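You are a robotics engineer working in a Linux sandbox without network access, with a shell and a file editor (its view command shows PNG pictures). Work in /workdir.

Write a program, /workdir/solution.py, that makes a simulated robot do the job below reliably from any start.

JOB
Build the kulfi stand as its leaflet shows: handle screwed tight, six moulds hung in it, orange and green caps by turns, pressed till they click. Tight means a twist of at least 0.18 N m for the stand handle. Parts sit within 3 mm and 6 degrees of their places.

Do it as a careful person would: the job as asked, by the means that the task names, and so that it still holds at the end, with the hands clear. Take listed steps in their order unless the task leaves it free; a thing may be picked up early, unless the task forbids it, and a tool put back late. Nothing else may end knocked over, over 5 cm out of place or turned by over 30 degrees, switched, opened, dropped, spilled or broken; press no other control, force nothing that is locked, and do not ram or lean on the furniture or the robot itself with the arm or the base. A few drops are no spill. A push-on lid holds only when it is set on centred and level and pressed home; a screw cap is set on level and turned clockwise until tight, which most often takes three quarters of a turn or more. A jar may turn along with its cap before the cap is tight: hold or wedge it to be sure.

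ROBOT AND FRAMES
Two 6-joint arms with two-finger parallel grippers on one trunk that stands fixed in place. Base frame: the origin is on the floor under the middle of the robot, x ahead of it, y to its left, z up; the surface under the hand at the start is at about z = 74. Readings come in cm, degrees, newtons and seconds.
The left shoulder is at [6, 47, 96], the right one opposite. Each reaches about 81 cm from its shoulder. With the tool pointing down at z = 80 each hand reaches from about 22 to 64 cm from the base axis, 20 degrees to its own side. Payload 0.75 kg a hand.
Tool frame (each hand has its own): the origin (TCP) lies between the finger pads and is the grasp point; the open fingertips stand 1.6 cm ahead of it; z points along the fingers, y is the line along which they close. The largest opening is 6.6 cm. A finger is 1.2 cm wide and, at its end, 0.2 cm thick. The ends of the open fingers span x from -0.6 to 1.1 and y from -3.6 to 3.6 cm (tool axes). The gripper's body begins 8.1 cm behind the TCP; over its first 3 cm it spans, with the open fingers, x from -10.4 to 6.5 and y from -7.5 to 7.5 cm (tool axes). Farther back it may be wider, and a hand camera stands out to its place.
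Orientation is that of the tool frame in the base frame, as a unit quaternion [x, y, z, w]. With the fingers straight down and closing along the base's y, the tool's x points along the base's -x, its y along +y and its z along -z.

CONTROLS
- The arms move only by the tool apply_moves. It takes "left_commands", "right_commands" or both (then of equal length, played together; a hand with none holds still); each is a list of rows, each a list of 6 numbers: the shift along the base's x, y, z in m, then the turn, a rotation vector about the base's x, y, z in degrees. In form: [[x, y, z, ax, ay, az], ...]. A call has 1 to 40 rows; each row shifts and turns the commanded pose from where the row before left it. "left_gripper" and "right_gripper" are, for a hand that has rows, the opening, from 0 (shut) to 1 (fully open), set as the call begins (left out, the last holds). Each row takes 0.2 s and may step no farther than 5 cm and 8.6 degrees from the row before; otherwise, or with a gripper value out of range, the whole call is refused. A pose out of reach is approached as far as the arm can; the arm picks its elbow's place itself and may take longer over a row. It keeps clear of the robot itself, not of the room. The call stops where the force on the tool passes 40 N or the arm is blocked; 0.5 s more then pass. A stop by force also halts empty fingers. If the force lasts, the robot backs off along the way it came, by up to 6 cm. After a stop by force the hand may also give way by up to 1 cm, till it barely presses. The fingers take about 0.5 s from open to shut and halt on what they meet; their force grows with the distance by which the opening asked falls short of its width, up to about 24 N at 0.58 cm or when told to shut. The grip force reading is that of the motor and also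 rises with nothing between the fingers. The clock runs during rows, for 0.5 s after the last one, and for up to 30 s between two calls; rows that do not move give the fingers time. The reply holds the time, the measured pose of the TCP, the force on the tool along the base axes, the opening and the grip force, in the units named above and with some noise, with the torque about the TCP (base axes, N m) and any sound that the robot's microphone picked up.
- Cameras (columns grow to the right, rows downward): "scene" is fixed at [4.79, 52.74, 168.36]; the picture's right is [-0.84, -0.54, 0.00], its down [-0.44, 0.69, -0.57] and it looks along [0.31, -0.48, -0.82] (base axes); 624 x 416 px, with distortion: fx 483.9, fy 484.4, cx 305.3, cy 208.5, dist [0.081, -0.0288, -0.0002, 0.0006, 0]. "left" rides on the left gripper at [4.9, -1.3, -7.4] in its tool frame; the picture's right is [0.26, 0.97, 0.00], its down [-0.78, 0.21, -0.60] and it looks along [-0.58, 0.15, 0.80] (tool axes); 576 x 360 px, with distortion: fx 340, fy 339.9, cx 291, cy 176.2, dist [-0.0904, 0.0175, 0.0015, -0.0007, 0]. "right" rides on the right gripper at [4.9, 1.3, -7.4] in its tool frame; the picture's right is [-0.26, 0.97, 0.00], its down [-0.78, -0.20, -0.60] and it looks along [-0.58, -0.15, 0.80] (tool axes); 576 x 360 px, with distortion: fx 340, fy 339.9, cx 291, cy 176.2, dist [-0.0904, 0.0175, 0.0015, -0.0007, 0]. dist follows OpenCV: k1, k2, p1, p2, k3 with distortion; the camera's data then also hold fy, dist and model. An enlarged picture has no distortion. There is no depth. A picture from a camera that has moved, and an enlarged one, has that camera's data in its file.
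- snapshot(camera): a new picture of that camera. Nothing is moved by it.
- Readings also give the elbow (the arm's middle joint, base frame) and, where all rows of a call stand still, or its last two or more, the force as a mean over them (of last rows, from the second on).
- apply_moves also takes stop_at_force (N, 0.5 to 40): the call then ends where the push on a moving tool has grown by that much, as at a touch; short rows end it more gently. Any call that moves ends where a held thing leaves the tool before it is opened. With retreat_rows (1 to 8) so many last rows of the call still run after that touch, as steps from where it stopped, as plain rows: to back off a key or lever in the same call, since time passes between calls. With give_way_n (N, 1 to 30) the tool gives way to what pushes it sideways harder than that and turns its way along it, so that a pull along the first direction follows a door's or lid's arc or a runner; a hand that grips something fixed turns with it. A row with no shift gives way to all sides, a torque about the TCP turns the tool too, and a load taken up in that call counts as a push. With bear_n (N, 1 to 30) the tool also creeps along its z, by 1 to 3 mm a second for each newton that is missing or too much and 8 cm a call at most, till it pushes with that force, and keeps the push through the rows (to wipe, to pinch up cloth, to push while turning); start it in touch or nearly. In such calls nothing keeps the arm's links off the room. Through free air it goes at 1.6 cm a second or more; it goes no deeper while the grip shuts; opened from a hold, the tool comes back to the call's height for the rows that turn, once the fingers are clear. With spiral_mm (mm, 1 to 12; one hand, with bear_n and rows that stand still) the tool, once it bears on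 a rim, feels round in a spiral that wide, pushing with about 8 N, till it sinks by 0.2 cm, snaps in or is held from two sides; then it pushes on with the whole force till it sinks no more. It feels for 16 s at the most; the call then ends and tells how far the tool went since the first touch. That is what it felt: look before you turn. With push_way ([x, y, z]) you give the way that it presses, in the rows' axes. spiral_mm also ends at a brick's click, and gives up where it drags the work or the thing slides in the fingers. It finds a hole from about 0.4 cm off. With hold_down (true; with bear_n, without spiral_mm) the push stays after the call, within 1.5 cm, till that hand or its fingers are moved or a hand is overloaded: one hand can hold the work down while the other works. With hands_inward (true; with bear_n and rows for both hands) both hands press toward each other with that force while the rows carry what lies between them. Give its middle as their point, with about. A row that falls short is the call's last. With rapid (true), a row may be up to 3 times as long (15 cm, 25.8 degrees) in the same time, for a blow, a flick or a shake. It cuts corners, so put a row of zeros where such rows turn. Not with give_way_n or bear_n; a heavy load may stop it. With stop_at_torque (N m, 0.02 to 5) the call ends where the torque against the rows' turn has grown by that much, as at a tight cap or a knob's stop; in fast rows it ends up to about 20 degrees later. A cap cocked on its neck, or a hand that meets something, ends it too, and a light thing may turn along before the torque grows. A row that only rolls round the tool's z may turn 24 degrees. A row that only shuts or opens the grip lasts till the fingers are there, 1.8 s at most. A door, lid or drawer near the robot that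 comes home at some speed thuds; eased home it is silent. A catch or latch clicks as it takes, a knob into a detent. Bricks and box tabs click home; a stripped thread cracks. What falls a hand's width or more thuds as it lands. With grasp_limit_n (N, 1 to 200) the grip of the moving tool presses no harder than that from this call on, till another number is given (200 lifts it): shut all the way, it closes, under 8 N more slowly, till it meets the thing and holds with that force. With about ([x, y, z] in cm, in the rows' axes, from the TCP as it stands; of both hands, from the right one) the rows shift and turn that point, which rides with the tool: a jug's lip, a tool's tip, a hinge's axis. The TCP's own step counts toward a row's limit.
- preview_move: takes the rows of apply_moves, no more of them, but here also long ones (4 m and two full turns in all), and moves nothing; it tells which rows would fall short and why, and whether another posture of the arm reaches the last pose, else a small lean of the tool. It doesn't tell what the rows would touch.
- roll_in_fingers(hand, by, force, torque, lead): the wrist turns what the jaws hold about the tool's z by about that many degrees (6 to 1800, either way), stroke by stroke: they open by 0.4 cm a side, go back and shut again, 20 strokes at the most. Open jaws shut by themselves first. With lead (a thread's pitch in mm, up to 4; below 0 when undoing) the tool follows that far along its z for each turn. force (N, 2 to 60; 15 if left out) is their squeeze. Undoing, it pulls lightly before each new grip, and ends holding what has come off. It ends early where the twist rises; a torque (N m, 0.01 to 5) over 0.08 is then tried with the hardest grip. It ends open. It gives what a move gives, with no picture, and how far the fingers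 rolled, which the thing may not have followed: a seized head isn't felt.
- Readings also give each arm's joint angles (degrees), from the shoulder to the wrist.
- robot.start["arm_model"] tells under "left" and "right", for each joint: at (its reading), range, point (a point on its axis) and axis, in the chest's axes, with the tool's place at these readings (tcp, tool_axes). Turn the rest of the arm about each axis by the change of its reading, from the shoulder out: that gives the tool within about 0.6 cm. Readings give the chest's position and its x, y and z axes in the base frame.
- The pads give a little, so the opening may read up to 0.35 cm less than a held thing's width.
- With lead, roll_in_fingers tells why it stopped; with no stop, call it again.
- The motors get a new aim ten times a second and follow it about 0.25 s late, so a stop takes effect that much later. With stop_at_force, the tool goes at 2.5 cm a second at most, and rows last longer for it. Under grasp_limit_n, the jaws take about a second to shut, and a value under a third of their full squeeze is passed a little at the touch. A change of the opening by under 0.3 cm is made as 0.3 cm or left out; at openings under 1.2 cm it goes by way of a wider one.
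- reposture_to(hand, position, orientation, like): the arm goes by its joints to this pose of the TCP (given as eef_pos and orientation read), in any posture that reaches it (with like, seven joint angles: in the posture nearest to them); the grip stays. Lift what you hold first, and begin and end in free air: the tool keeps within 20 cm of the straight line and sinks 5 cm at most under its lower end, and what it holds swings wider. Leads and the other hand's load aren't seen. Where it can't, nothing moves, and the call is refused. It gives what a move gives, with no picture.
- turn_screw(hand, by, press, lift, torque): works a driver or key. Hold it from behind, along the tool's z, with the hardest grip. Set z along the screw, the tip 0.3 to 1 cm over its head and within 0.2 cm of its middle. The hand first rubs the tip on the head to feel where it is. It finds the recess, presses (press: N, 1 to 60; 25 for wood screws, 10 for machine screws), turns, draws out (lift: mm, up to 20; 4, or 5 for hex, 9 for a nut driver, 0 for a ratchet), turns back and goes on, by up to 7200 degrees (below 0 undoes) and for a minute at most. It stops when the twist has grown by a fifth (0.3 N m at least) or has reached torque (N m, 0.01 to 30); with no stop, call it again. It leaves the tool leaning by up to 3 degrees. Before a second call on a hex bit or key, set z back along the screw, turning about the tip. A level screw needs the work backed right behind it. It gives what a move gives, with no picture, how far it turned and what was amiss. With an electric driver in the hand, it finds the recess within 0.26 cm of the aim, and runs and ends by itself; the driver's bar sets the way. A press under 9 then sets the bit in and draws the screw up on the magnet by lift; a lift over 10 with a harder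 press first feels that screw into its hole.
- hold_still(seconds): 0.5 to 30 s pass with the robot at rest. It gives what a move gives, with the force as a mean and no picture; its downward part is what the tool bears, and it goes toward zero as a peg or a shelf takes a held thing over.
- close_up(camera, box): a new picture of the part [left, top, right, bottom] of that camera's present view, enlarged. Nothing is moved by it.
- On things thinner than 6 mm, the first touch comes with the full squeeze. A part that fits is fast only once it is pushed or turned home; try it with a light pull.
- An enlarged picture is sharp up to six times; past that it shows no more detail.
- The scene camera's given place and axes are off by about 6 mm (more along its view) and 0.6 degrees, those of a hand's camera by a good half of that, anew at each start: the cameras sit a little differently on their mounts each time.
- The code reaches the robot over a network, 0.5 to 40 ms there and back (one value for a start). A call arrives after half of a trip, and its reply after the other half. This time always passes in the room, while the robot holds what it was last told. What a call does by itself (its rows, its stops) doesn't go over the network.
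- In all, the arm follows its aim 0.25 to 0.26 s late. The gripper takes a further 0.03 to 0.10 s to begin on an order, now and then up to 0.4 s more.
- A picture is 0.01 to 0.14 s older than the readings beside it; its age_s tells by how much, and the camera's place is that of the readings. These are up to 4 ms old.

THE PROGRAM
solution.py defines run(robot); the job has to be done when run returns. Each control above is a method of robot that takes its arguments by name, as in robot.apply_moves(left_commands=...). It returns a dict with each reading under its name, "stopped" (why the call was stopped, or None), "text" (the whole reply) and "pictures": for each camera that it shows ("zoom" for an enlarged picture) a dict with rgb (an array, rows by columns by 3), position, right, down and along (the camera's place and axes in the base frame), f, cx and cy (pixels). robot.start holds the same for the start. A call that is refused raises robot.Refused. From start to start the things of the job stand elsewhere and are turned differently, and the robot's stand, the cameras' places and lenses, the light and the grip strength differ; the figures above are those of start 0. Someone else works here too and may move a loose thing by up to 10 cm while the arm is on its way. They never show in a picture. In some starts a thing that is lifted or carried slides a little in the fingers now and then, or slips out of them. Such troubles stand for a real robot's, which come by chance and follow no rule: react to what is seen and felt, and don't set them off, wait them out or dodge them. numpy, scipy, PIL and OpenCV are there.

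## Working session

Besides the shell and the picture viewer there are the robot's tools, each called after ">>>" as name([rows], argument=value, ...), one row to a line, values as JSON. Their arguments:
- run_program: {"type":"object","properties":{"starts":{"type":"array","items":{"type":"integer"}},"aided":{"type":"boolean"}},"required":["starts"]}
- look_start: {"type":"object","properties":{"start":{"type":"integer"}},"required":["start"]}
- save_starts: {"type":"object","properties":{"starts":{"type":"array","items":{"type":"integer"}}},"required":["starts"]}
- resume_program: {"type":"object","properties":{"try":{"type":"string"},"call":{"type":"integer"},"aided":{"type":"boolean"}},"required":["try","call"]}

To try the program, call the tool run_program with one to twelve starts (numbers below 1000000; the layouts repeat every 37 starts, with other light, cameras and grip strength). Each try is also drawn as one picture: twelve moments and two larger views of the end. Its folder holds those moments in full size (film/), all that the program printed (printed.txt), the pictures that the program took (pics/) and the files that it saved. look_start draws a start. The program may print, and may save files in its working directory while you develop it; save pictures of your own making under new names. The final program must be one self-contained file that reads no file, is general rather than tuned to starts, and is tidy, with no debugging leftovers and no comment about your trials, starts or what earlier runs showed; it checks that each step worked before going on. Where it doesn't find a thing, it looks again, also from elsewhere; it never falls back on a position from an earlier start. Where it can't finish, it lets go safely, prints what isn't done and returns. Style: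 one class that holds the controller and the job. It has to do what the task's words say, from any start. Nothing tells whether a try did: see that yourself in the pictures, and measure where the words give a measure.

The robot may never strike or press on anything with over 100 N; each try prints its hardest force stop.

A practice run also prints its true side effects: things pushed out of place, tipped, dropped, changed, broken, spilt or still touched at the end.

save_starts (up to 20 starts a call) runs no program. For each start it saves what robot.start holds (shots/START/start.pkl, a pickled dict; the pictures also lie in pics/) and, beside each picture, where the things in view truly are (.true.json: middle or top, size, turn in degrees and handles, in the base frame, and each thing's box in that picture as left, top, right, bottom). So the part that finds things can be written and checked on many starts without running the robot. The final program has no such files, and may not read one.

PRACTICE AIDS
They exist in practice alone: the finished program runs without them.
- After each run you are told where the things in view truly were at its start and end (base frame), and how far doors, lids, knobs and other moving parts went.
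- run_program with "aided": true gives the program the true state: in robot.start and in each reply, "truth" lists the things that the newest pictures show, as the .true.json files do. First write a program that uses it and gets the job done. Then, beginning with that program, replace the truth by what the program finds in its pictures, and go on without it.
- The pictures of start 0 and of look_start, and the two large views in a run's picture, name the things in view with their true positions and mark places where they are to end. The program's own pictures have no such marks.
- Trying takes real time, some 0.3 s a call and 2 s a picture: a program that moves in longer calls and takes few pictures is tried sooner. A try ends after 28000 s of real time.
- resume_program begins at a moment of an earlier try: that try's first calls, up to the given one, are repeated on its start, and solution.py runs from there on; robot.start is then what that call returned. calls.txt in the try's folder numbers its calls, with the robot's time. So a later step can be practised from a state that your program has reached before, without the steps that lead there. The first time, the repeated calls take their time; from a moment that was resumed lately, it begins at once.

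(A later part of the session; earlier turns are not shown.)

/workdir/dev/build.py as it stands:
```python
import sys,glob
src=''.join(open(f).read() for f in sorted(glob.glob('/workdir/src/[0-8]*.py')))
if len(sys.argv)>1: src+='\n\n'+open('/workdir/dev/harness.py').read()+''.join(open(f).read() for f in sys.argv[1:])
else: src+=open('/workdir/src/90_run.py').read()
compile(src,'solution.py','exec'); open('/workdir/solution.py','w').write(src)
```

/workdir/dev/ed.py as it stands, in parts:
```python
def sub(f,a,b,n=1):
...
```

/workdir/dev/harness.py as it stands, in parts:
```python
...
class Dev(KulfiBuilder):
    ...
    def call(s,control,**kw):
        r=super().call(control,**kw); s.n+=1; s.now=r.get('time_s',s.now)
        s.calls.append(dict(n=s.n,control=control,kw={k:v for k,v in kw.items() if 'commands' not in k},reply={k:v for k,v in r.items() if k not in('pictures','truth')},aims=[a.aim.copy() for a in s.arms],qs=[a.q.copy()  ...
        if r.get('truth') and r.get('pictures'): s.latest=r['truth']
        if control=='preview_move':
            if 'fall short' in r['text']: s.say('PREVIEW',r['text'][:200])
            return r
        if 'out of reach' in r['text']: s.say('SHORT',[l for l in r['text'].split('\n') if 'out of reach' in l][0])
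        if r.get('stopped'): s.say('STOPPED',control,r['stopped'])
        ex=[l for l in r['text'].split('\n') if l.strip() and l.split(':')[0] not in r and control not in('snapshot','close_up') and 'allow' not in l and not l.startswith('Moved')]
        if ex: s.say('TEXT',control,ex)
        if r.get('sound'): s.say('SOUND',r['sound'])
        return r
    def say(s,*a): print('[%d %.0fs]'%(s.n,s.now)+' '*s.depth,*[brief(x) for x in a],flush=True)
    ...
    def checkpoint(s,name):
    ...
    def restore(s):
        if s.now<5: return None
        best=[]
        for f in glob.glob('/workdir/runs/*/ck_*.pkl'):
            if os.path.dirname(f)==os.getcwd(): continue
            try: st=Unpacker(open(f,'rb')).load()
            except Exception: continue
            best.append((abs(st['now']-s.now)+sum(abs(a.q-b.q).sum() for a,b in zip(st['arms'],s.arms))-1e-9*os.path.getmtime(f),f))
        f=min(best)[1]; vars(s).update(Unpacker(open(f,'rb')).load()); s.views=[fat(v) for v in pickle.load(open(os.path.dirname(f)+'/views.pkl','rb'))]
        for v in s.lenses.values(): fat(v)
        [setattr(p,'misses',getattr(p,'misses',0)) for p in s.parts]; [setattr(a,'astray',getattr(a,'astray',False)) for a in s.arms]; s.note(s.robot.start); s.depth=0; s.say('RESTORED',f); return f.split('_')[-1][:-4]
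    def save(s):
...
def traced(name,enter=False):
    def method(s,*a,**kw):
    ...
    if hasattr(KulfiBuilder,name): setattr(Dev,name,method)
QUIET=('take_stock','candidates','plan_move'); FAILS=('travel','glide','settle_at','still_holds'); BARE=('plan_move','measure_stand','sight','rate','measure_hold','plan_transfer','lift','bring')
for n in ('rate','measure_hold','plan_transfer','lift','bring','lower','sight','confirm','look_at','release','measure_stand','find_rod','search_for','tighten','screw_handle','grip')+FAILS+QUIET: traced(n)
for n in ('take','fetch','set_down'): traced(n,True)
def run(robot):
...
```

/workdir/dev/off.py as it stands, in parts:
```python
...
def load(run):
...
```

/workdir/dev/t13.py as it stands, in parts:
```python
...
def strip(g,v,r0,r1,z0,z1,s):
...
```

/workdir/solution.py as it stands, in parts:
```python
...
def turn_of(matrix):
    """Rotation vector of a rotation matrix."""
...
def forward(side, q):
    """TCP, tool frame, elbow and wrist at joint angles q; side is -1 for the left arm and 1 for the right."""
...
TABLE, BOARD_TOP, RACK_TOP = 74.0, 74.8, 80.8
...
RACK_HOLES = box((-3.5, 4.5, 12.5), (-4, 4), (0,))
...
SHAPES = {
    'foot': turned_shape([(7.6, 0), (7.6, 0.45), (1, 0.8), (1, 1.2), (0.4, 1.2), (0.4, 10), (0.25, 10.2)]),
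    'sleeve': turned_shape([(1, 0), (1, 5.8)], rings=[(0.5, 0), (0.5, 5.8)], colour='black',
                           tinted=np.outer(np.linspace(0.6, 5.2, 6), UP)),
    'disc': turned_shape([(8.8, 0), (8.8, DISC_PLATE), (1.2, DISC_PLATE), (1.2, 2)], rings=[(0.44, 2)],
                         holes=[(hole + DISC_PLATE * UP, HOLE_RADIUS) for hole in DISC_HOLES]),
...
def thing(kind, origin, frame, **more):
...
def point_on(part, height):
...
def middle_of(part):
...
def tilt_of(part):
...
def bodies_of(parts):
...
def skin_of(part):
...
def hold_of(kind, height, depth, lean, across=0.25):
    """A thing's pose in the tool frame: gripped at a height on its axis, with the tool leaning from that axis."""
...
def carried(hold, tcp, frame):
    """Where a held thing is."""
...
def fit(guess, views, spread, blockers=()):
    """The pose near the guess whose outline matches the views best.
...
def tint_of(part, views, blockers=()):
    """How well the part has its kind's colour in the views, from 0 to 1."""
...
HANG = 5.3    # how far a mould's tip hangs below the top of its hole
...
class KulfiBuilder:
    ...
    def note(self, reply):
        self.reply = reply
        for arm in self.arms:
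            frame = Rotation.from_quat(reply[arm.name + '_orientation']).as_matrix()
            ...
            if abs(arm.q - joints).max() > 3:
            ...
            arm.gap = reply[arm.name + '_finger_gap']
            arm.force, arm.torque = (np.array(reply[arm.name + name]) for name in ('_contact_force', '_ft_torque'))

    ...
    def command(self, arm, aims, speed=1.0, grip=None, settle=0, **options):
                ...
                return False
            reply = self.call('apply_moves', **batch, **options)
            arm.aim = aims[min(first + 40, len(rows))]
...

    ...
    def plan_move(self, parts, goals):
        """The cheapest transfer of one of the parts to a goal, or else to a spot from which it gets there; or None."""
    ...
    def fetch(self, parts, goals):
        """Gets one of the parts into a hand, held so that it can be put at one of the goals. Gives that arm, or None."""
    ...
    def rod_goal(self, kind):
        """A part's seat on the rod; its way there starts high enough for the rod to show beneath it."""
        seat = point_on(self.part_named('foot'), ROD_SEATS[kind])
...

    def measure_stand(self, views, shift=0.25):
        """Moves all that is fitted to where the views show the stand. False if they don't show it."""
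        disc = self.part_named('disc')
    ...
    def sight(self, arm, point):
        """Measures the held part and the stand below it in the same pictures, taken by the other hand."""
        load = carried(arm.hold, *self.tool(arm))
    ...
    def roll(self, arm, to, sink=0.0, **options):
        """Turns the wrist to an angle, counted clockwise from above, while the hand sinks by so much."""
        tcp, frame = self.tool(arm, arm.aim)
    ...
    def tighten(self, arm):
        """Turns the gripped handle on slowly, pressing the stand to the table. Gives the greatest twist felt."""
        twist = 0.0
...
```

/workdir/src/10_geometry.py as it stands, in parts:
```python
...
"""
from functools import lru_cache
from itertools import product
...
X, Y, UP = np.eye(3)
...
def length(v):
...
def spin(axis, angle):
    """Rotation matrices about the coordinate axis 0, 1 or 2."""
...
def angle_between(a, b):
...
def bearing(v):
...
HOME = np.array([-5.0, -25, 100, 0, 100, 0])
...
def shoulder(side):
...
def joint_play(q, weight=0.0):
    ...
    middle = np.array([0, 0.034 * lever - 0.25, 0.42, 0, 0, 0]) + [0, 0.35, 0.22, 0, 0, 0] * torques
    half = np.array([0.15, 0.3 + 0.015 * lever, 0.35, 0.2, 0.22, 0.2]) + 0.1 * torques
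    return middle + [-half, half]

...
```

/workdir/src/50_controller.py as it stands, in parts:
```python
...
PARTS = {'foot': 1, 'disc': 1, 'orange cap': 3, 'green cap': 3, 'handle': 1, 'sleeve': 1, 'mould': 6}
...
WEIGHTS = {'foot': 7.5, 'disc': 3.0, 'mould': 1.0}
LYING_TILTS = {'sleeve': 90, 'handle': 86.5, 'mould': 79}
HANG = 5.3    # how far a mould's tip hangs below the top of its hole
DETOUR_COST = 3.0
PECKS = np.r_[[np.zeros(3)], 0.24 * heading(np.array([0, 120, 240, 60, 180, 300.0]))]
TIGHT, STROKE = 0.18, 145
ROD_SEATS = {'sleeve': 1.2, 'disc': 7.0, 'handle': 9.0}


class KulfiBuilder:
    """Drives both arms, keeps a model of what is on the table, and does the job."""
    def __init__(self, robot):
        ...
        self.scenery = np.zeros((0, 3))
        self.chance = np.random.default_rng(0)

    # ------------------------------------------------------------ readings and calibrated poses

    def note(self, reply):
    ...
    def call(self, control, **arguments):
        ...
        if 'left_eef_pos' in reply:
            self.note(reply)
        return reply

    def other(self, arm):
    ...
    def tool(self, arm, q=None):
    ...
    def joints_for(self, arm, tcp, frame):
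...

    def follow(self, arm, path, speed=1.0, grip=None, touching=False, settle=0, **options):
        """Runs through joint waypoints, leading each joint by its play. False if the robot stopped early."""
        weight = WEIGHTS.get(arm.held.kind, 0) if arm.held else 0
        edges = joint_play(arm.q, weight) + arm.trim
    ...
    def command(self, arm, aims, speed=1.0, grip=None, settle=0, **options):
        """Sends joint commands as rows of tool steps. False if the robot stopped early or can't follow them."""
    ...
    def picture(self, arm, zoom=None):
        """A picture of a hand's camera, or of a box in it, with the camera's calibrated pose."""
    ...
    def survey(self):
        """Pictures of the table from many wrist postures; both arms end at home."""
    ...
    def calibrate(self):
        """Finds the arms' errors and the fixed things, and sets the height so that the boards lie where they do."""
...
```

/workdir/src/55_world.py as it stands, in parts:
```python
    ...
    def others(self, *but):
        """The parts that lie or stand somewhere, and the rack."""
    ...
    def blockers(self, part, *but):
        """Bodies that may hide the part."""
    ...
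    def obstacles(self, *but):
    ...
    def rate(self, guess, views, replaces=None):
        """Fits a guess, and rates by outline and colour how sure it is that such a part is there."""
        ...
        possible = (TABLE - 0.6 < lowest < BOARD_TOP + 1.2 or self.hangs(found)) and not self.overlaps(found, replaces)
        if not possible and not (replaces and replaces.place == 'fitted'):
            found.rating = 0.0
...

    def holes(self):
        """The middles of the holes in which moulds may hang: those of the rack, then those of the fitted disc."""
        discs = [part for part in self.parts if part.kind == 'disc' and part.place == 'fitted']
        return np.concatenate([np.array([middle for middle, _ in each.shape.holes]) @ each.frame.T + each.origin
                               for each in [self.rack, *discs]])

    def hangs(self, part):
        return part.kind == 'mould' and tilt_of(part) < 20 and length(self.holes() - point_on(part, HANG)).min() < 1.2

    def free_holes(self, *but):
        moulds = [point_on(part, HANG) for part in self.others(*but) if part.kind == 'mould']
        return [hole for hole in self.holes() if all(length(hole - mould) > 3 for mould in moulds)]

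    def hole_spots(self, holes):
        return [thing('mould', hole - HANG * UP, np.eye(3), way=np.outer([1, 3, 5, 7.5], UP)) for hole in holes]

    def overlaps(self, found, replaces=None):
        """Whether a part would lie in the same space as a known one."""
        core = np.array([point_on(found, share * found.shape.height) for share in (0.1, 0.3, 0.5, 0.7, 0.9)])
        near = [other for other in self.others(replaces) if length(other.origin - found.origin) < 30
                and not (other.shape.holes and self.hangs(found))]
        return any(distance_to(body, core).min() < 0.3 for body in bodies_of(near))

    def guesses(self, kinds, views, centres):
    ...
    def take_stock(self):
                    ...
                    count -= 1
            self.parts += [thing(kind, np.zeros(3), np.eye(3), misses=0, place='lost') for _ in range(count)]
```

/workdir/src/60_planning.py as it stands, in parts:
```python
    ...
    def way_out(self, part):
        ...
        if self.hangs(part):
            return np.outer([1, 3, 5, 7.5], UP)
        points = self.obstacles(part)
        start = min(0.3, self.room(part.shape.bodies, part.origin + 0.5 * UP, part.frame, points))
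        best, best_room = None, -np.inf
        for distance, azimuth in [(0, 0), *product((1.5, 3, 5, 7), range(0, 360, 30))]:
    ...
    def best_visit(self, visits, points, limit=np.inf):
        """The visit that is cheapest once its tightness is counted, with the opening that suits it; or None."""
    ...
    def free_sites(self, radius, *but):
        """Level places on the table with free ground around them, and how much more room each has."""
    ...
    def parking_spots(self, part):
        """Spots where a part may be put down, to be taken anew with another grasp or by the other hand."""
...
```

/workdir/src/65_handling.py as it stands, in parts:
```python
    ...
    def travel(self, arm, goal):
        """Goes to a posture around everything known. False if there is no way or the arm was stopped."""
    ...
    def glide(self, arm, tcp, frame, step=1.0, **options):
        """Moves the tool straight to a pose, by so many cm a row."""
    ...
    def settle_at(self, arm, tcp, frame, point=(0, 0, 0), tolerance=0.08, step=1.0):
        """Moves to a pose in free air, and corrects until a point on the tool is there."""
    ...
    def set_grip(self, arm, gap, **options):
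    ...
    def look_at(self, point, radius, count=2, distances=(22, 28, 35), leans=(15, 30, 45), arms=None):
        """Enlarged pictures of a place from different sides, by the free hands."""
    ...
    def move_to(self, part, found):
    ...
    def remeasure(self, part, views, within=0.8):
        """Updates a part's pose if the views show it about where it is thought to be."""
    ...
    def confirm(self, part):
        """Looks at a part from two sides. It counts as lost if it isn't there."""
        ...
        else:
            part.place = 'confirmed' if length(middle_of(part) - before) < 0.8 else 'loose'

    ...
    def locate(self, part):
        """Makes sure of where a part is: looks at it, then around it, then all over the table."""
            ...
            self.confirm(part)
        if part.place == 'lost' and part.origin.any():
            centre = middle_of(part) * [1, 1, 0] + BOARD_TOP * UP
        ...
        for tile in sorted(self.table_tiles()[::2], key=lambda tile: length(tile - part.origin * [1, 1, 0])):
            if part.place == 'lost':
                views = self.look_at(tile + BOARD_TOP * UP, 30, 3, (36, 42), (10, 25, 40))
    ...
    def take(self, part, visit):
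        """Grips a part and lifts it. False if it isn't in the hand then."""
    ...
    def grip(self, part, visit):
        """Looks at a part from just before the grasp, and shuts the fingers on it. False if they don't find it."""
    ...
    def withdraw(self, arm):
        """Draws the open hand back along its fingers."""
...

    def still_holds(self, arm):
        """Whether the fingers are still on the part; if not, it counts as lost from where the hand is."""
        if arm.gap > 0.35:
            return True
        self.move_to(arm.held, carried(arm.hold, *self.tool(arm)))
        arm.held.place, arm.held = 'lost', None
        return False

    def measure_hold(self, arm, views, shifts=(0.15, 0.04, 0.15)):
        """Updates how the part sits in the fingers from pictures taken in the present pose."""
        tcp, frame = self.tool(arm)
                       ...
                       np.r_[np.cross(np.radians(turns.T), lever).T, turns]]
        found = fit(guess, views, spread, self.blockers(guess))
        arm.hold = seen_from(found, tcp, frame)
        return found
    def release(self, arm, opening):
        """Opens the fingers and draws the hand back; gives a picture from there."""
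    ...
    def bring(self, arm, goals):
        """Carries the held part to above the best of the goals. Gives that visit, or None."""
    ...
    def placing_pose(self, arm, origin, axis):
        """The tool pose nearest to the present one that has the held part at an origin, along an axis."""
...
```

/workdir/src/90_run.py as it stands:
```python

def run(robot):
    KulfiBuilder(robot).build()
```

View /workdir/runs/022_start1/film.png

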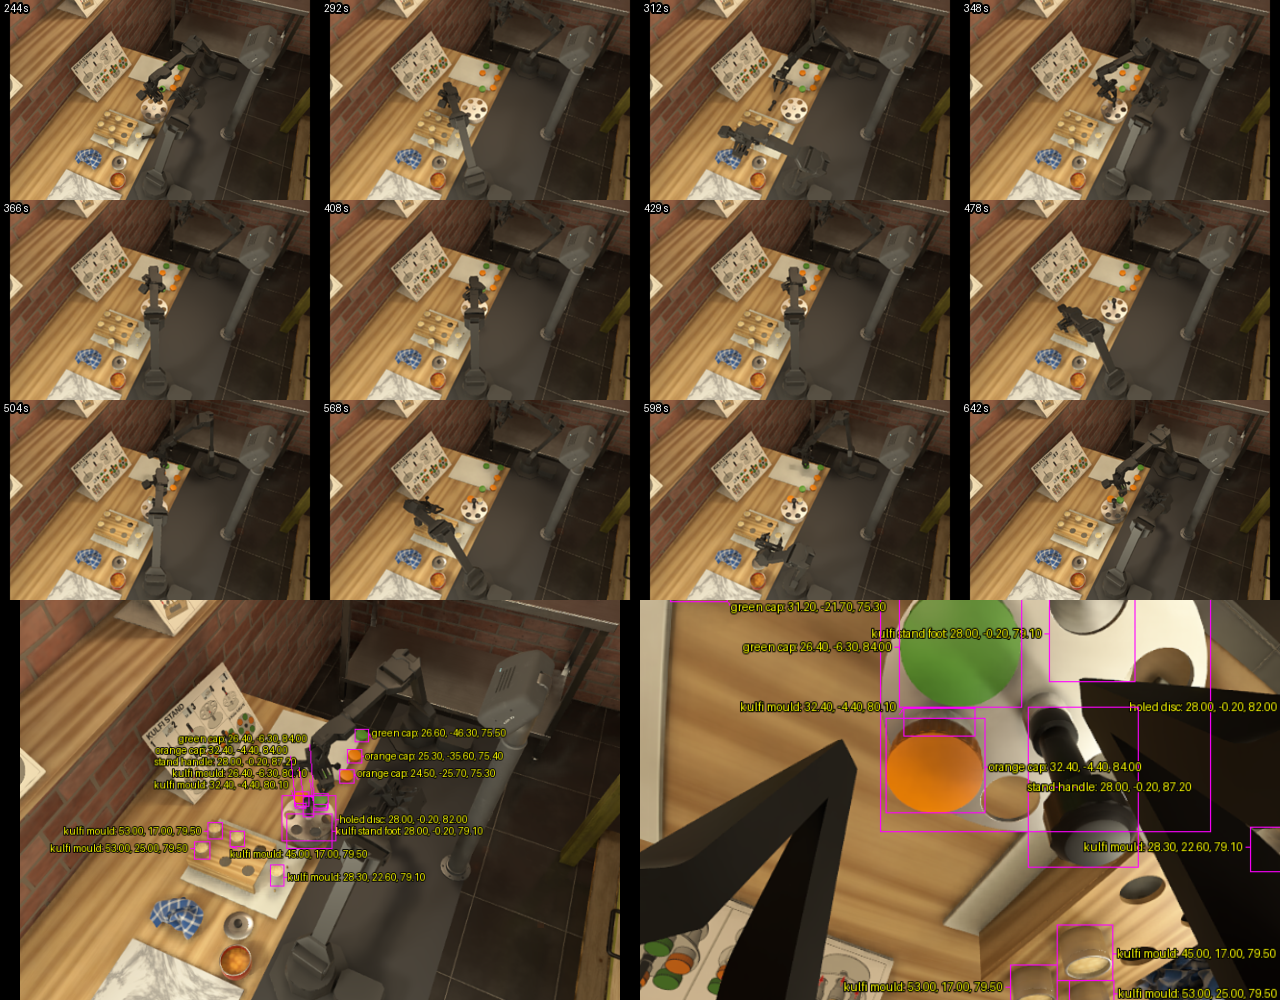

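```bash
cd /workdir
cat > dev/t18.py <<'E'
import pickle,sys
sys.path.insert(0,'/workdir')
from solution import *
import solution
np.set_printoptions(precision=3,suppress=True,linewidth=200)
L=pickle.load(open('runs/022_start1/log.pkl','rb'))
print([c['n'] for c in L['calls'] if 'heard' in c['reply']])
for k,(name,side) in enumerate((('left',-1),('right',1))):
    T=[];G=[];N=[]
    for c in L['calls']:
        r=c['reply']
        if c['control']!='apply_moves' or 'time_s' not in r: continue
        i=L['calls'].index(c)
        if i+1>=len(L['calls']): continue
        q=c['qs'][k]; aim=L['calls'][i+1]['aims'][k]
        p,R=forward(side,q)[:2]; J=[]
        for j in range(6):
            p2,R2=forward(side,q+0.01*np.eye(6)[j])[:2]; J.append(np.r_[(p2-p)/100/np.radians(.01),turn_of(R2@R.T)/.01])
        tau=np.array(J)@np.r_[r[name+'_contact_force'],r[name+'_ft_torque']]
        T.append(tau);G.append(q-aim);N.append(c['n'])
        if k==1 and (502<=c['n']<=521 or 599<=c['n']<=618): print(c['n'],'tau',tau,'lag',q-aim)
    T,G=np.array(T),np.array(G)
    for j in range(6):
        ok=abs(G[:,j])<5; a=np.polyfit(T[ok,j],G[ok,j],1); print(name,j,'deg/Nm %.3f off %.2f'%tuple(a),'res %.3f'%np.std(G[ok,j]-np.polyval(a,T[ok,j])),'range',np.ptp(T[ok,j]))
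E
python3 dev/t18.py 2>&1 | tail -40
```

```text
[511, 611]
left 0 deg/Nm -0.023 off 0.01 res 0.236 range 2.047514606040158
left 1 deg/Nm 0.180 off 0.95 res 0.671 range 9.415217069659676
left 2 deg/Nm 0.122 off -0.35 res 0.494 range 6.819551072480412
left 3 deg/Nm 0.207 off -0.03 res 0.300 range 0.9040700081467302
left 4 deg/Nm 0.087 off 0.37 res 0.419 range 3.6597439125157663
left 5 deg/Nm 3.586 off 0.08 res 0.485 range 0.4930167950128837
502 tau [ 0.04   0.022  0.17  -0.05   0.172 -0.022] lag [ 0.005  0.353  0.133 -0.289  0.316  0.174]
505 tau [-0.205 -1.094 -0.624 -0.107  0.086  0.015] lag [-0.019  0.333 -0.08  -0.171  0.593  0.072]
508 tau [ 0.069 -3.131 -2.051 -0.03  -0.152  0.005] lag [-0.047  0.134  0.235  0.244  0.37  -0.033]
511 tau [ 0.515 -7.105 -4.166  0.193  0.077 -0.038] lag [ 0.024 -0.17   0.195  0.053  0.437 -0.062]
514 tau [-0.472 -6.181 -2.534 -0.336  1.079 -0.053] lag [ 0.047 -0.55   0.053 -0.515  0.851  0.258]
517 tau [-0.202 -6.487 -2.106 -0.164  1.58  -0.035] lag [-0.003 -0.924 -0.143 -0.374  1.099  0.028]
520 tau [-0.757 -7.747 -1.97  -0.438  2.082 -0.087] lag [-0.041 -1.477  0.174 -0.305  0.861 -0.12 ]
599 tau [-0.366 -0.545  0.441 -0.11   0.519  0.022] lag [ 0.067  0.132  0.453 -0.141  0.086 -0.172]
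602 tau [ 0.123 -0.113  0.617  0.096  0.603  0.023] lag [-0.03   0.216  0.327 -0.4    0.291 -0.127]
605 tau [ 0.424 -2.205 -1.241  0.092  0.166 -0.018] lag [-0.076 -0.159  0.325 -0.263  0.19  -0.028]
608 tau [-0.501 -6.355 -3.1   -0.24   0.649  0.046] lag [-0.118 -0.519  0.212  0.036  0.422 -0.164]
611 tau [-0.512 -8.343 -3.03  -0.238  1.494  0.015] lag [-0.092 -0.902  0.213 -0.063  0.558 -0.056]
614 tau [-0.071 -8.915 -2.55  -0.083  2.098 -0.007] lag [ 0.106 -1.297  0.034 -0.397  1.051  0.18 ]
617 tau [  0.21  -10.979  -3.364  -0.184   2.296  -0.068] lag [ 0.221 -1.891  0.221 -0.427  1.052 -0.013]
right 0 deg/Nm -0.221 off -0.20 res 0.204 range 1.6350269386397396
right 1 deg/Nm 0.258 off 0.81 res 0.521 range 12.702385602113553
right 2 deg/Nm 0.285 off 0.47 res 0.257 range 6.133612175326858
right 3 deg/Nm 1.321 off 0.04 res 0.239 range 0.7835749847901747
right 4 deg/Nm -0.079 off 0.28 res 0.381 range 3.6042933377473796
right 5 deg/Nm -0.405 off -0.23 res 0.260 range 0.15436269223506707
```

```bash
cd /workdir && cat dev/ed.py && python3 - <<'E'
import sys; sys.path.insert(0,'dev')
from ed import *
sub('src/50_controller.py','HANG = 5.3 ','HANG = 5.6 ')
sub('src/50_controller.py',"ROD_SEATS = {'sleeve': 1.2, 'disc': 7.0, 'handle': 9.0}","""ROD_SEATS = {'sleeve': 1.2, 'disc': 7.0, 'handle': 9.0}
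THREAD = 0.5
CAPS = ('orange cap', 'green cap')
CAP_DEPTH, HARDEST_PRESS = 1.2, 33""")
sub('src/50_controller.py',"""        self.chance = np.random.default_rng(0)
""","""        self.chance = np.random.default_rng(0)
        self.heard, self.tight = '', False
""")
sub('src/50_controller.py',"""            self.note(reply)
        return reply""","""            self.note(reply)
        self.heard += str(reply.get('heard', ''))
        return reply""")
sub('src/50_controller.py',"touching=False, settle=0, **options):","touching=False, settle=0, push=0.0, **options):")
sub('src/50_controller.py',"weight = WEIGHTS.get(arm.held.kind, 0) if arm.held else 0","weight = (WEIGHTS.get(arm.held.kind, 0) if arm.held else 0) - push")
sub('src/10_geometry.py',"+ 0.1 * torques\n","+ 0.1 * np.maximum(torques, 0)\n")
# world
method('src/55_world.py','hangs','''    def hangs(self, part):
        return part.kind == 'mould' and tilt_of(part) < 20 and length(self.holes() - point_on(part, HANG)).min() < 1.2

    def on_rod(self, part):
        foot = self.part_named('foot')
        return (part.kind in ROD_SEATS and foot.place == 'fitted' and length((part.origin - foot.origin)[:2]) < 0.6
                and tilt_of(part) < 12)

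    def part_named(self, kind):
        return next(part for part in self.parts if part.kind == kind)

    def fitted(self, *kinds):
        return [part for part in self.parts if part.kind in kinds and part.place == 'fitted']

    def unfitted(self, *kinds):
        return [part for part in self.parts if part.kind in kinds and part.place != 'fitted']
''')
method('src/55_world.py','holes','''    def holes(self):
        """The middles of the holes in which moulds may hang: those of the rack, then those of the fitted disc."""
        return np.concatenate([np.array([middle for middle, _ in each.shape.holes]) @ each.frame.T + each.origin
                               for each in [self.rack, *self.fitted('disc')]])
''')
sub('src/55_world.py',"if not possible and not (replaces and replaces.place == 'fitted'):","if not (possible or self.on_rod(found) or replaces and replaces.place == 'fitted'):")
sub('src/55_world.py',"""            self.parts += [thing(kind, np.zeros(3), np.eye(3), misses=0, place='lost') for _ in range(count)]""",
"""            board = self.cap_board if kind in (*CAPS, 'disc') else self.rack
            self.parts += [thing(kind, board.origin - 3 * X, np.eye(3), misses=0, place='lost') for _ in range(count)]""")
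sub('src/60_planning.py',"""            return np.outer([1, 3, 5, 7.5], UP)
""","""            return np.outer([1, 3, 5, 7.5], UP)
        if self.on_rod(part):
            return np.outer(np.linspace(1, self.rod_tip()[2] + 2 - part.origin[2], 4), UP)
""")
sub('src/65_handling.py',"if part.place == 'lost' and part.origin.any():","if part.place == 'lost':")
method('src/65_handling.py','still_holds','''    def still_holds(self, arm):
        """Whether the fingers are still on the part; if not, it counts as lost from where the hand is."""
        if arm.astray:
            self.set_grip(arm, 0, settle=2)
        if arm.gap > 0.35:
            return True
        self.move_to(arm.held, carried(arm.hold, *self.tool(arm)))
        arm.held.place, arm.held = 'lost', None
        return False
''')
sub('src/65_handling.py',"""        found = fit(guess, views, spread, self.blockers(guess))
""","""        found, slid = (fit(guess, views, scale * spread, self.blockers(guess)) for scale in (1, 4))
        if slid.support > found.support + 0.08:
            found = slid
""")
method('src/65_handling.py','lower','''    def lower(self, arm, origin, axis, step=0.4, push=0.0):
        """Moves the held part to where it may touch something. Gives how far it stays above that."""
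        self.glide(arm, *self.placing_pose(arm, origin, axis), step, settle=1, touching=True, push=push)
        return carried(arm.hold, *self.tool(arm)).origin[2] - origin[2]
''')
method('src/65_handling.py','set_down','''    def put(self, arm, goal, opening):
        """Lowers the held part to a spot below it, lets go, and looks where it has come to rest."""
        part = arm.held
        self.settle_at(arm, *self.placing_pose(arm, goal.origin + 2 * UP, goal.frame[:, 2]), tolerance=0.15)
        self.lower(arm, goal.origin - 0.15 * UP, goal.frame[:, 2], 0.3)
        if not self.still_holds(arm):
            return False
        if not self.remeasure(part, [self.release(arm, opening)]):
            part.place = 'doubtful'
        return True

    def set_down(self, arm, goals):
        """Puts the held part down at one of the goals."""
        visit = self.bring(arm, goals)
        return bool(visit) and self.put(arm, visit.spot, visit.opening)

    def free_hands(self):
        """Puts down whatever a hand holds: on a free spot, or else gently on what is below it."""
        for arm in self.arms:
            part = arm.held
            for _ in range(2):
                if arm.held and self.still_holds(arm):
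                    self.set_down(arm, self.parking_spots(part))
            if arm.held:
                tcp, frame = self.tool(arm)
                lowest = skin_of(carried(arm.hold, tcp, frame))[:, 2].min()
                self.glide(arm, tcp - (lowest - TABLE) * UP, frame, 0.4, touching=True, stop_at_force=12)
                self.release(arm, arm.gap + 1.2)
                part.place = 'doubtful'
''')
open('src/65_handling.py','a').write('''
    def make_room(self, parts):
        """Moves a loose neighbour of parts that can't be taken to a spot away from them."""
        parts = [part for part in parts if part.place != 'lost']
        pairs = [(KDTree(skin_of(part)).query(skin_of(other))[0].min(), part, other) for part in parts
                 for other in self.others(self.rack, part)[1:] if other.place != 'fitted']
        for distance, part, other in sorted(pairs, key=lambda pair: pair[0])[:3]:
            goals = [spot for spot in self.parking_spots(other) if length(middle_of(spot) - middle_of(part)) > 14]
            arm = distance < 10 and self.fetch([other], goals)
            if arm:
                return self.set_down(arm, goals)
        return False

    def deliver(self, parts, goals):
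        """Takes one of the parts and brings it to above one of the goals. Gives that visit, or None."""
        arm = self.fetch(parts, goals)
        return arm and self.bring(arm, goals)
''')
E
cat > src/70_job.py <<'E'

    # ------------------------------------------------------------ the stand

    def rod_tip(self):
        foot = self.part_named('foot')
        return point_on(foot, foot.shape.height)

    def rod_goal(self, kind):
        """A part's seat on the rod; its way there starts high enough for the rod to show beneath it."""
        seat = point_on(self.part_named('foot'), ROD_SEATS[kind])
        hover = self.rod_tip()[2] - seat[2] + 2.2 + 0.6 * SHAPES[kind].profile[:, 0].max()
        return thing(kind, seat, np.eye(3), way=np.outer(np.linspace(1, hover, 4), UP))

    def fit_at(self, part, origin, yaw=0.0):
        part.origin, part.frame, part.place = origin, spin(2, yaw), 'fitted'

    def measure_stand(self, views, shift=0.25):
        """Moves all that is fitted to where the views show the stand. False if they don't show it."""
        key, height = (self.part_named('disc'), 1.0) if self.fitted('disc') else (self.part_named('foot'), 9.0)
        loads = [carried(arm.hold, *self.tool(arm)) for arm in self.arms if arm.held]
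        found = fit(key, views, np.diag([shift, shift, 0.2, 0.3, 0.3, 9 * shift]), self.blockers(key) + bodies_of(loads))
        if found.support < 0.45:
            return False
        before, after = point_on(key, height), point_on(found, height)
        rotation = spin(2, bearing(found.frame[:, 0]) - bearing(key.frame[:, 0]))
        for part in self.fitted(*PARTS):
            part.origin, part.frame = after + rotation @ (part.origin - before), rotation @ part.frame
        return True

    def view_stand(self, count=2):
        """Looks at the whole stand from several sides and updates where it is. Gives the views, or none."""
        views = self.look_at(self.rod_tip() - 1.5 * UP, 11, count, (28, 35), (35, 50, 62))
        return views if self.measure_stand(views, 0.8) else []

    def sight(self, arm, point):
        """Measures the held part and the stand below it in the same pictures, taken by the other hand."""
        load = carried(arm.hold, *self.tool(arm))
        views = self.look_at((point + load.origin) / 2, length(point - load.origin) / 2 + 4.5, 2, (26, 33, 42),
                             (55, 64, 72), [self.other(arm)]) or [self.picture(arm)]
        self.measure_stand(views)
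        self.measure_hold(arm, views, (0.25, 0.25, 0.25))
        return views

    def slip_over(self, arm, tip, depth):
        """Lowers the held part over a tip, trying again a little to the sides till the tip enters it."""
        for shift in PECKS:
            self.settle_at(arm, *self.placing_pose(arm, tip + shift + 0.5 * UP, UP), arm.hold.origin, 0.06, 0.7)
            above = self.lower(arm, tip + shift - (depth + 0.2) * UP, UP, 0.3)
            if not self.still_holds(arm):
                return False
            if above < depth / 2 + 0.2:
                return True
        self.settle_at(arm, *self.placing_pose(arm, tip + 3 * UP, UP), tolerance=0.3)
        return False

    # ------------------------------------------------------------ the steps of the leaflet

    def place_foot(self):
        """Stands the foot on free ground where both hands reach it well."""
        foot = self.part_named('foot')
        if not self.locate(foot):
            return False
        sites, spare = self.free_sites(7.8, foot)
        reach = np.sort([length((sites - shoulder(arm.side))[:, :2]) for arm in self.arms], 0)
        cost = 0.1 * reach[1] + 1.5 * np.maximum(reach[0] - 54, 0) + 0.4 * np.maximum(3 - spare, 0) ** 2
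        goals = [thing('foot', sites[k], np.eye(3), way=np.outer([1, 4], UP), cost=cost[k] - cost.min())
                 for k in np.argsort(cost)[:1 + 4 * foot.misses]]
        if all(length(goal.origin - foot.origin) > 1.5 for goal in goals):
            visit = self.deliver([foot], goals)
            if not visit or not self.put(visit.arm, visit.spot, visit.opening):
                foot.misses += 1
                return False
        self.confirm(foot)
        if foot.place == 'confirmed':
            self.fit_at(foot, foot.origin)
        return foot.place == 'fitted'

    def thread(self, kind):
        """Puts the sleeve, the disc or the handle on the rod."""
        part = self.part_named(kind)
        visit = self.deliver([part], [self.rod_goal(kind)])
        if not visit:
            return part.place == 'lost' and self.check_seat(part)
        arm = visit.arm
        self.sight(arm, self.rod_tip())
        if self.slip_over(arm, self.rod_tip(), 0.7 if kind == 'handle' else 1.0):
            start = carried(arm.hold, *self.tool(arm)).origin
            way = start[2] - self.rod_goal(kind).origin[2]
            for sunk in np.linspace(0, way, int(way / 1.2) + 2)[1:] if kind != 'handle' else ():
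                if self.lower(arm, start - sunk * UP, UP) > 0.5:
                    break
            self.release(arm, visit.opening)
        return not arm.held and self.check_seat(part)

    def check_seat(self, part):
        """Looks whether a part sits in its place on the rod; the handle may still stand on top of its thread."""
        views, goal = self.view_stand(), self.rod_goal(part.kind)
        spread = np.diag([0.1, 0.1, 0.4, 1, 1, 6])
        guesses = [thing(part.kind, goal.origin + up * UP, spin(2, yaw))
                   for up, yaw in product((0, 1, 2), (0, 20, 40) if part.kind == 'disc' else (0,))]
        found = max((fit(guess, views, spread, self.blockers(guess, part)) for guess in guesses), key=lambda f: f.support)
        above = found.origin[2] - goal.origin[2]
        if found.support * tint_of(found, views, self.blockers(found, part)) < 0.3 or not self.on_rod(found):
            part.place = 'lost'
        elif above < (THREAD + 0.35 if part.kind == 'handle' else 0.35):
            self.fit_at(part, goal.origin + above * UP * (part.kind == 'handle'), bearing(found.frame[:, 0]))
        else:
            self.move_to(part, found)
            part.place = 'confirmed'
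        return part.place == 'fitted'

    def roll(self, arm, to, sink=0.0, **options):
        """Turns the wrist to an angle, counted clockwise from above, while the hand sinks by so much."""
        tcp, frame = self.tool(arm, arm.aim)
        lowered = self.joints_for(arm, tcp - sink * UP, frame)
        if sink:
            self.command(arm, [arm.aim, lowered])
        return self.command(arm, [arm.aim, np.r_[arm.aim[:5], arm.side * to]], 2.8, settle=2, **options)

    def tighten(self, arm):
        """Turns the gripped handle on slowly, pressing the stand to the table. Gives the greatest twist felt."""
        twist = 0.0
        for sink in (0.4, 0.3, 0, 0.3, 0, 0.3, 0, 0):
            self.roll(arm, arm.side * arm.aim[5] + 3, sink)
            twist = max(twist, arm.torque[2])
            if twist > 2 * TIGHT:
                break
        return twist

    def screw_handle(self):
        """Screws the handle down, stroke by stroke, till it is tight and sits on the disc's hub."""
        handle = self.part_named('handle')
        spot = thing('handle', handle.origin, np.eye(3), way=UP[None], misses=handle.misses)
        visits = [visit for arm in self.arms for visit in self.visits(arm, hold_of('handle', 7.15, 0.6, 0, 0), [spot])
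                  if arm.side * visit.empty[0, 5] < -130]
        visit = self.best_visit(sorted(visits, key=lambda each: each.cost), self.obstacles(handle))
        twist = 0.0
        if visit and self.grip(handle, visit):
            arm = visit.arm
            for _ in range(10):
                if not self.roll(arm, STROKE, 0.13, stop_at_torque=0.15) or arm.torque[2] > 0.12:
                    twist = self.tighten(arm)
                if twist > 1.5 * TIGHT:
                    break
                self.set_grip(arm, visit.opening)
                self.roll(arm, -STROKE)
                self.set_grip(arm, 0, settle=1)
            self.set_grip(arm, visit.opening)
            self.withdraw(arm)
        handle.misses += 1
        self.tight = (self.check_seat(handle) and twist > 1.5 * TIGHT
                      and handle.origin[2] < self.rod_goal('handle').origin[2] + 0.3)
        return self.tight

    def disc_holes(self):
        return self.holes()[len(RACK_HOLES):]

    def note_hung(self):
        """Counts the moulds that hang in the disc as fitted."""
        for mould in self.unfitted('mould'):
            hole = min(self.disc_holes(), key=lambda each: length(each - point_on(mould, HANG)))
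            if length(hole - point_on(mould, HANG)) < 0.6 and self.locate(mould) and tilt_of(mould) < 6:
                if length(hole - point_on(mould, HANG)) < 0.6:
                    self.fit_at(mould, hole - HANG * UP)

    def hang_mould(self):
        """Hangs one more mould in the disc: lying ones first, wherever they get; then the far holes are filled."""
        before, moulds = len(self.fitted('mould')), self.unfitted('mould')
        holes = sorted((hole for hole in self.free_holes(*moulds) if length(self.disc_holes() - hole).min() < 1),
                       key=lambda hole: -length(hole - self.rack.origin))
        lying = [mould for mould in moulds if tilt_of(mould) > 45]
        for parts, goals in ((lying, holes), (moulds, holes[:1]), (moulds, holes), (self.fitted('mould'), holes[:1])):
            arm = self.fetch(parts, self.hole_spots(goals))
            if arm:
                visit = self.bring(arm, self.hole_spots(goals))
                if visit:
                    self.measure_stand([self.picture(arm)])
                    hole = min(self.disc_holes(), key=lambda each: length(each - visit.spot.origin))
                    self.put(arm, self.hole_spots([hole])[0], visit.opening)
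                break
        self.free_hands()
        self.note_hung()
        return len(self.fitted('mould')) > before

    def press_home(self, arm, seat):
        """Presses the held cap down ever harder till it clicks."""
        seat = np.r_[carried(arm.hold, *self.tool(arm)).origin[:2], seat[2]]
        pushes = iter(np.arange(0, 30, 2.5))
        while 'snap' not in self.heard and arm.force[2] < HARDEST_PRESS and (push := next(pushes, None)) is not None:
            self.lower(arm, seat - 0.3 * UP, UP, push=push)
        self.lower(arm, seat + 0.1 * UP, UP)
        return 'snap' in self.heard

    def cap_mould(self):
        """Presses a cap on one more mould, in the colour that its place in the ring asks for."""
        caps = self.fitted(*CAPS)
        bare = [mould for mould in self.fitted('mould') if all(length((cap.origin - mould.origin)[:2]) > 3 for cap in caps)]
        mould = max(bare, key=lambda each: length(each.origin - self.cap_board.origin))
        kinds = CAPS
        if caps:
            steps = angle_between(*((each.origin - self.rod_tip()) * [1, 1, 0] for each in (mould, caps[0]))) / 60
            kinds = [CAPS[(CAPS.index(caps[0].kind) + round(steps)) % 2]]
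        seat = point_on(mould, mould.shape.height - CAP_DEPTH)
        visit = self.deliver(self.unfitted(*kinds), [thing(kinds[0], seat, np.eye(3), way=np.outer([1.5, 4], UP))])
        if not visit:
            return False
        arm, cap = visit.arm, visit.arm.held
        for _ in range(2):
            views = self.sight(arm, point_on(mould, mould.shape.height))
            found = fit(mould, views, np.diag([0.15, 0.15, 0.15, 1, 1, 0.01]), self.blockers(mould))
            top = point_on(found if found.support > 0.4 else mould, mould.shape.height)
            self.heard = ''
            if self.slip_over(arm, top, 0.9) and self.press_home(arm, top - CAP_DEPTH * UP):
                self.release(arm, visit.opening)
                self.fit_at(cap, point_on(mould, mould.shape.height - CAP_DEPTH))
                return True
            if not arm.held:
                break
            self.settle_at(arm, *self.placing_pose(arm, top + 3 * UP, UP), tolerance=0.3)
        return False

    # ------------------------------------------------------------ the whole job

    def steps_left(self):
        """What is still to be done, in the leaflet's order: its description, its parts and the step that does it."""
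        steps = [('stand the foot in reach', self.unfitted('foot'), self.place_foot)]
        steps += [(f'put the {kind} on the rod', self.unfitted(kind), partial(self.thread, kind)) for kind in ROD_SEATS]
        steps += [('screw the handle tight', [] if self.tight else [self.part_named('handle')], self.screw_handle),
                  ('hang the moulds', self.unfitted('mould'), self.hang_mould),
                  ('press the caps on', self.unfitted(*CAPS), self.cap_mould)]
        return [Record(words=words, parts=parts, do=do) for words, parts, do in steps if parts]

    def inspect(self):
        """Looks the finished stand over. A cap that doesn't show in its place counts as lost."""
        views = self.view_stand(3)
        for cap in self.fitted(*CAPS) if views else ():
            found = self.rate(cap, views, cap)
            if found.rating < 0.7 or length(found.origin - cap.origin) > 0.5:
                cap.place = 'lost'
        return bool(views) and not self.steps_left()

    def assemble(self):
        """Does one step after the other, and tries again where one fails. True once the stand is seen to be right."""
        failures = 0
        for _ in range(60):
            steps = self.steps_left()
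            if not steps and self.inspect():
                return True
            if steps and steps[0].do():
                failures = 0
                continue
            failures += 1
            self.free_hands()
            if failures == 7:
                break
            if steps and failures % 2 == 0:
                self.make_room([part for part in steps[0].parts if part.place != 'fitted'])
                self.free_hands()
        return False

    def build(self):
        self.survey()
        self.calibrate()
        self.take_stock()
        for part in self.parts:
            self.locate(part)
        done = self.assemble()
        for arm in self.arms:
            self.travel(arm, HOME)
        if done:
            print('The kulfi stand is built.')
        else:
            print('Not done:', ', '.join(step.words for step in self.steps_left()) or 'check the finished stand')

E
sed -i 's/^from functools import lru_cache$/from functools import lru_cache, partial/' src/10_geometry.py
python3 - <<'E'
import sys; sys.path.insert(0,'/workdir/dev')
from ed import *
H='/workdir/dev/harness.py'
sub(H,"if r.get('sound'): s.say('SOUND',r['sound'])","if r.get('heard'): s.say('HEARD',r['heard'])")
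sub(H,"'measure_stand','find_rod','search_for','tighten','screw_handle','grip')","'measure_stand','slip_over','search_for','tighten','grip','check_seat','press_home','inspect')")
sub(H,"for n in ('take','fetch','set_down'): traced(n,True)","for n in ('take','fetch','set_down','put','make_room','place_foot','thread','screw_handle','hang_mould','cap_mould'): traced(n,True)")
sub(H,"[setattr(p,'misses',getattr(p,'misses',0)) for p in s.parts]; [setattr(a,'astray',getattr(a,'astray',False)) for a in s.arms]; ","")
E
cat > dev/full.py <<'E'
def short(t): return '%s %s tilt%s z%s'%(t.get('name'),t['centre'],t['tilt'],t.get('foot_top_z'))
def verdict(d):
    T={}
    for v in d.shots[-4:]:
        for t in v.truth:
            if 'centre' in t: T[t['name'],tuple(np.round(np.array(t['centre'])/1.0)) if 'cap' in t['name'] or 'mould' in t['name'] else 0]=t
    if not T: return 'unaided'
    T=list(T.values()); get=lambda k:[t for t in T if k in t['name']]
    if not get('foot'): return 'no foot'
    c=np.array(get('foot')[0]['centre']); z=get('foot')[0]['foot_top_z'][0]; out=[]
    for k,h,r in (('sleeve',1.2,0),('disc',7,0),('handle',9,0),('mould',1.8,6.2),(' cap',9.2,6.2)):
        ok=[t for t in get(k) if abs(length((t['centre']-c)[:2])-r)<.3 and abs(t['foot_top_z'][0]-z-h)<.15 and t['tilt']<4]
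        out.append('%s%d'%(k.strip()[0],len(ok)))
    return ' '.join(out)+' '+''.join(t['name'][0] for t in sorted(ok,key=lambda t:bearing(t['centre']-c)))
class Full(Dev):
    def steps_left(s):
        steps=super().steps_left()
        if s.n>s.last_ck+3 and not any(a.held for a in s.arms): s.last_ck=s.n; s.checkpoint(steps[0].words.split()[0 if 'rod' not in steps[0].words else 2] if steps else 'end'); s.save()
        return steps
    def lower(s,arm,*a,**kw):
        r=KulfiBuilder.lower(s,arm,*a,**kw); s.say('lower',a[0],kw.get('push',''),'=',r,'F',arm.force); return r
    def take_stock(s):
        super().take_stock(); s.say('stock',' '.join('%s:%s'%(p.kind,p.place) for p in s.parts if p.place!='loose'))
def experiment(d):
    d.__class__=Full; d.last_ck=0
    if d.restore():
        d.say('assemble =',d.assemble()); [d.travel(a,HOME) for a in d.arms]
    else: d.build()
    d.say('VERDICT',verdict(d))
E
python3 dev/build.py dev/full.py && python3 -m pyflakes solution.py 2>&1 | head; free -m
```

```text
def sub(f,a,b,n=1):
    f='/workdir/'+f; s=open(f).read(); assert a in s,(f,a); open(f,'w').write(s.replace(a,b) if n==0 else s.replace(a,b,n))
def method(f,name,new):
    """replace a method (or module function) by name"""
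    import re
    f='/workdir/'+f; s=open(f).read()
    m=re.search(r'^( *)def %s\(.*?(?=^\n*(?:\1(?:def |@|# -----)|[^ \n])|\Z)'%name,s,re.S|re.M); assert m,name
    end=m.end(); body=s[m.start():end].rstrip('\n')+'\n'
    open(f,'w').write(s[:m.start()]+new.strip('\n')+'\n'*bool(new.strip())+s[m.start()+len(body)+(0 if new.strip() else 1):])
python3.13: No module named pyflakes
               total        used        free      shared  buff/cache   available
Mem:            3984         306        3618          13         282        3678
Swap:              0           0           0Traceback (most recent call last):
  File "<stdin>", line 72, in <module>
  File "/workdir/dev/ed.py", line 7, in method
    m=re.search(r'^( *)def %s\(.*?(?=^\n*(?:\1(?:def |@|# -----)|[^ \n])|\Z)'%name,s,re.S|re.M); assert m,name
                                                                                                        ^
AssertionError: set_down
Traceback (most recent call last):
  File "<stdin>", line 4, in <module>
  File "/workdir/dev/ed.py", line 2, in sub
    f='/workdir/'+f; s=open(f).read(); assert a in s,(f,a); open(f,'w').write(s.replace(a,b) if n==0 else s.replace(a,b,n))
                       ~~~~^^^
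FileNotFoundError: [Errno 2] No such file or directory: '/workdir//workdir/dev/harness.py'
```

```bash
cd /workdir && tail -5 src/65_handling.py && cat >> src/65_handling.py <<'E'

    def put(self, arm, goal, opening):
        """Lowers the held part to a spot below it, lets go, and looks where it has come to rest."""
        part = arm.held
        self.settle_at(arm, *self.placing_pose(arm, goal.origin + 2 * UP, goal.frame[:, 2]), tolerance=0.15)
        self.lower(arm, goal.origin - 0.15 * UP, goal.frame[:, 2], 0.3)
        if not self.still_holds(arm):
            return False
        if not self.remeasure(part, [self.release(arm, opening)]):
            part.place = 'doubtful'
        return True

    def set_down(self, arm, goals):
        """Puts the held part down at one of the goals."""
        visit = self.bring(arm, goals)
        return bool(visit) and self.put(arm, visit.spot, visit.opening)

    def free_hands(self):
        """Puts down whatever a hand holds: on a free spot, or else gently on what is below it."""
        for arm in self.arms:
            part = arm.held
            for _ in range(2):
                if arm.held and self.still_holds(arm):
                    self.set_down(arm, self.parking_spots(part))
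            if arm.held:
                tcp, frame = self.tool(arm)
                lowest = skin_of(carried(arm.hold, tcp, frame))[:, 2].min()
                self.glide(arm, tcp - (lowest - TABLE) * UP, frame, 0.4, touching=True, stop_at_force=12)
                self.release(arm, arm.gap + 1.2)
                part.place = 'doubtful'

    def fetch(self, parts, goals):
        """Gets one of the parts into a hand, held so that it can be put at one of the goals. Gives that arm, or None."""
        for _ in range(8):
            plan = self.plan_move([part for part in parts if self.locate(part)], goals)
            if plan is None:
                return None
            arm = plan.take.arm
            if not self.take(plan.part, plan.take):
                plan.part.misses += 1
            elif plan.direct:
                return arm
            elif not self.set_down(arm, [plan.put.spot]) and arm.held:
                return arm
        return None

    def deliver(self, parts, goals):
        """Takes one of the parts and brings it to above one of the goals. Gives that visit, or None."""
        arm = self.fetch(parts, goals)
        return arm and self.bring(arm, goals)

    def make_room(self, parts):
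        """Moves a loose neighbour of parts that can't be taken to a spot away from them."""
        pairs = [(KDTree(skin_of(part)).query(skin_of(other))[0].min(), part, other) for part in parts
                 for other in self.others(part)[1:] if part.place != 'lost' and other.place != 'fitted']
        for distance, part, other in sorted(pairs, key=lambda pair: pair[0])[:3]:
            goals = [spot for spot in self.parking_spots(other) if length(middle_of(spot) - middle_of(part)) > 14]
            arm = distance < 10 and self.fetch([other], goals)
            if arm:
                return self.set_down(arm, goals)
        return False
E
python3 - <<'E'
import sys; sys.path.insert(0,'/workdir/dev')
from ed import *
H='dev/harness.py'
sub(H,"if r.get('sound'): s.say('SOUND',r['sound'])","if r.get('heard'): s.say('HEARD',r['heard'])")
sub(H,"'measure_stand','find_rod','search_for','tighten','screw_handle','grip')","'measure_stand','slip_over','search_for','tighten','grip','check_seat','press_home','inspect')")
sub(H,"for n in ('take','fetch','set_down'): traced(n,True)","for n in ('take','fetch','set_down','put','make_room','place_foot','thread','screw_handle','hang_mould','cap_mould'): traced(n,True)")
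sub(H,"[setattr(p,'misses',getattr(p,'misses',0)) for p in s.parts]; [setattr(a,'astray',getattr(a,'astray',False)) for a in s.arms]; ","")
sub(H,"'bring','lower',","'bring',")
E
cat > dev/lint.py <<'E'
import ast,sys,builtins,re
src=open('/workdir/solution.py').read(); tree=ast.parse(src)
defs={n.name for n in ast.walk(tree) if isinstance(n,(ast.FunctionDef,ast.ClassDef))}
stores={n.id for n in ast.walk(tree) if isinstance(n,ast.Name) and not isinstance(n.ctx,ast.Load)}|{a.arg for n in ast.walk(tree) if isinstance(n,ast.arguments) for a in n.args+n.kwonlyargs+[x for x in(n.vararg,n.kwarg) if x]}
imps={(a.asname or a.name).split('.')[0] for n in ast.walk(tree) if isinstance(n,(ast.Import,ast.ImportFrom)) for a in n.names}
loads={n.id for n in ast.walk(tree) if isinstance(n,ast.Name) and isinstance(n.ctx,ast.Load)}
print('undefined',loads-defs-stores-imps-set(dir(builtins)))
selfs={n.attr for n in ast.walk(tree) if isinstance(n,ast.Attribute) and isinstance(n.value,ast.Name) and n.value.id=='self' and isinstance(n.ctx,ast.Load)}
sets={n.attr for n in ast.walk(tree) if isinstance(n,ast.Attribute) and isinstance(n.ctx,ast.Store)}
print('undefined self',selfs-defs-sets)
attrs={n.attr for n in ast.walk(tree) if isinstance(n,ast.Attribute)}
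print('unused',(defs|imps|{s for s in stores if s.isupper()})-loads-attrs)
print('long',[i+1 for i,l in enumerate(src.split('\n')) if len(l)>120], 'lines',src.count('\n'))
E
python3 dev/build.py && python3 dev/lint.py && python3 dev/build.py dev/full.py
```

```text
    def lower(self, arm, origin, axis, step=0.4, push=0.0):
        """Moves the held part to where it may touch something. Gives how far it stays above that."""
        self.glide(arm, *self.placing_pose(arm, origin, axis), step, settle=1, touching=True, push=push)
        return carried(arm.hold, *self.tool(arm)).origin[2] - origin[2]
undefined set()
undefined self set()
unused {'__init__', 'FINGERTIP'}
long [688, 990, 1022, 1037, 1207, 1277, 1578, 1670, 1719, 1799, 1895] lines 1975
```

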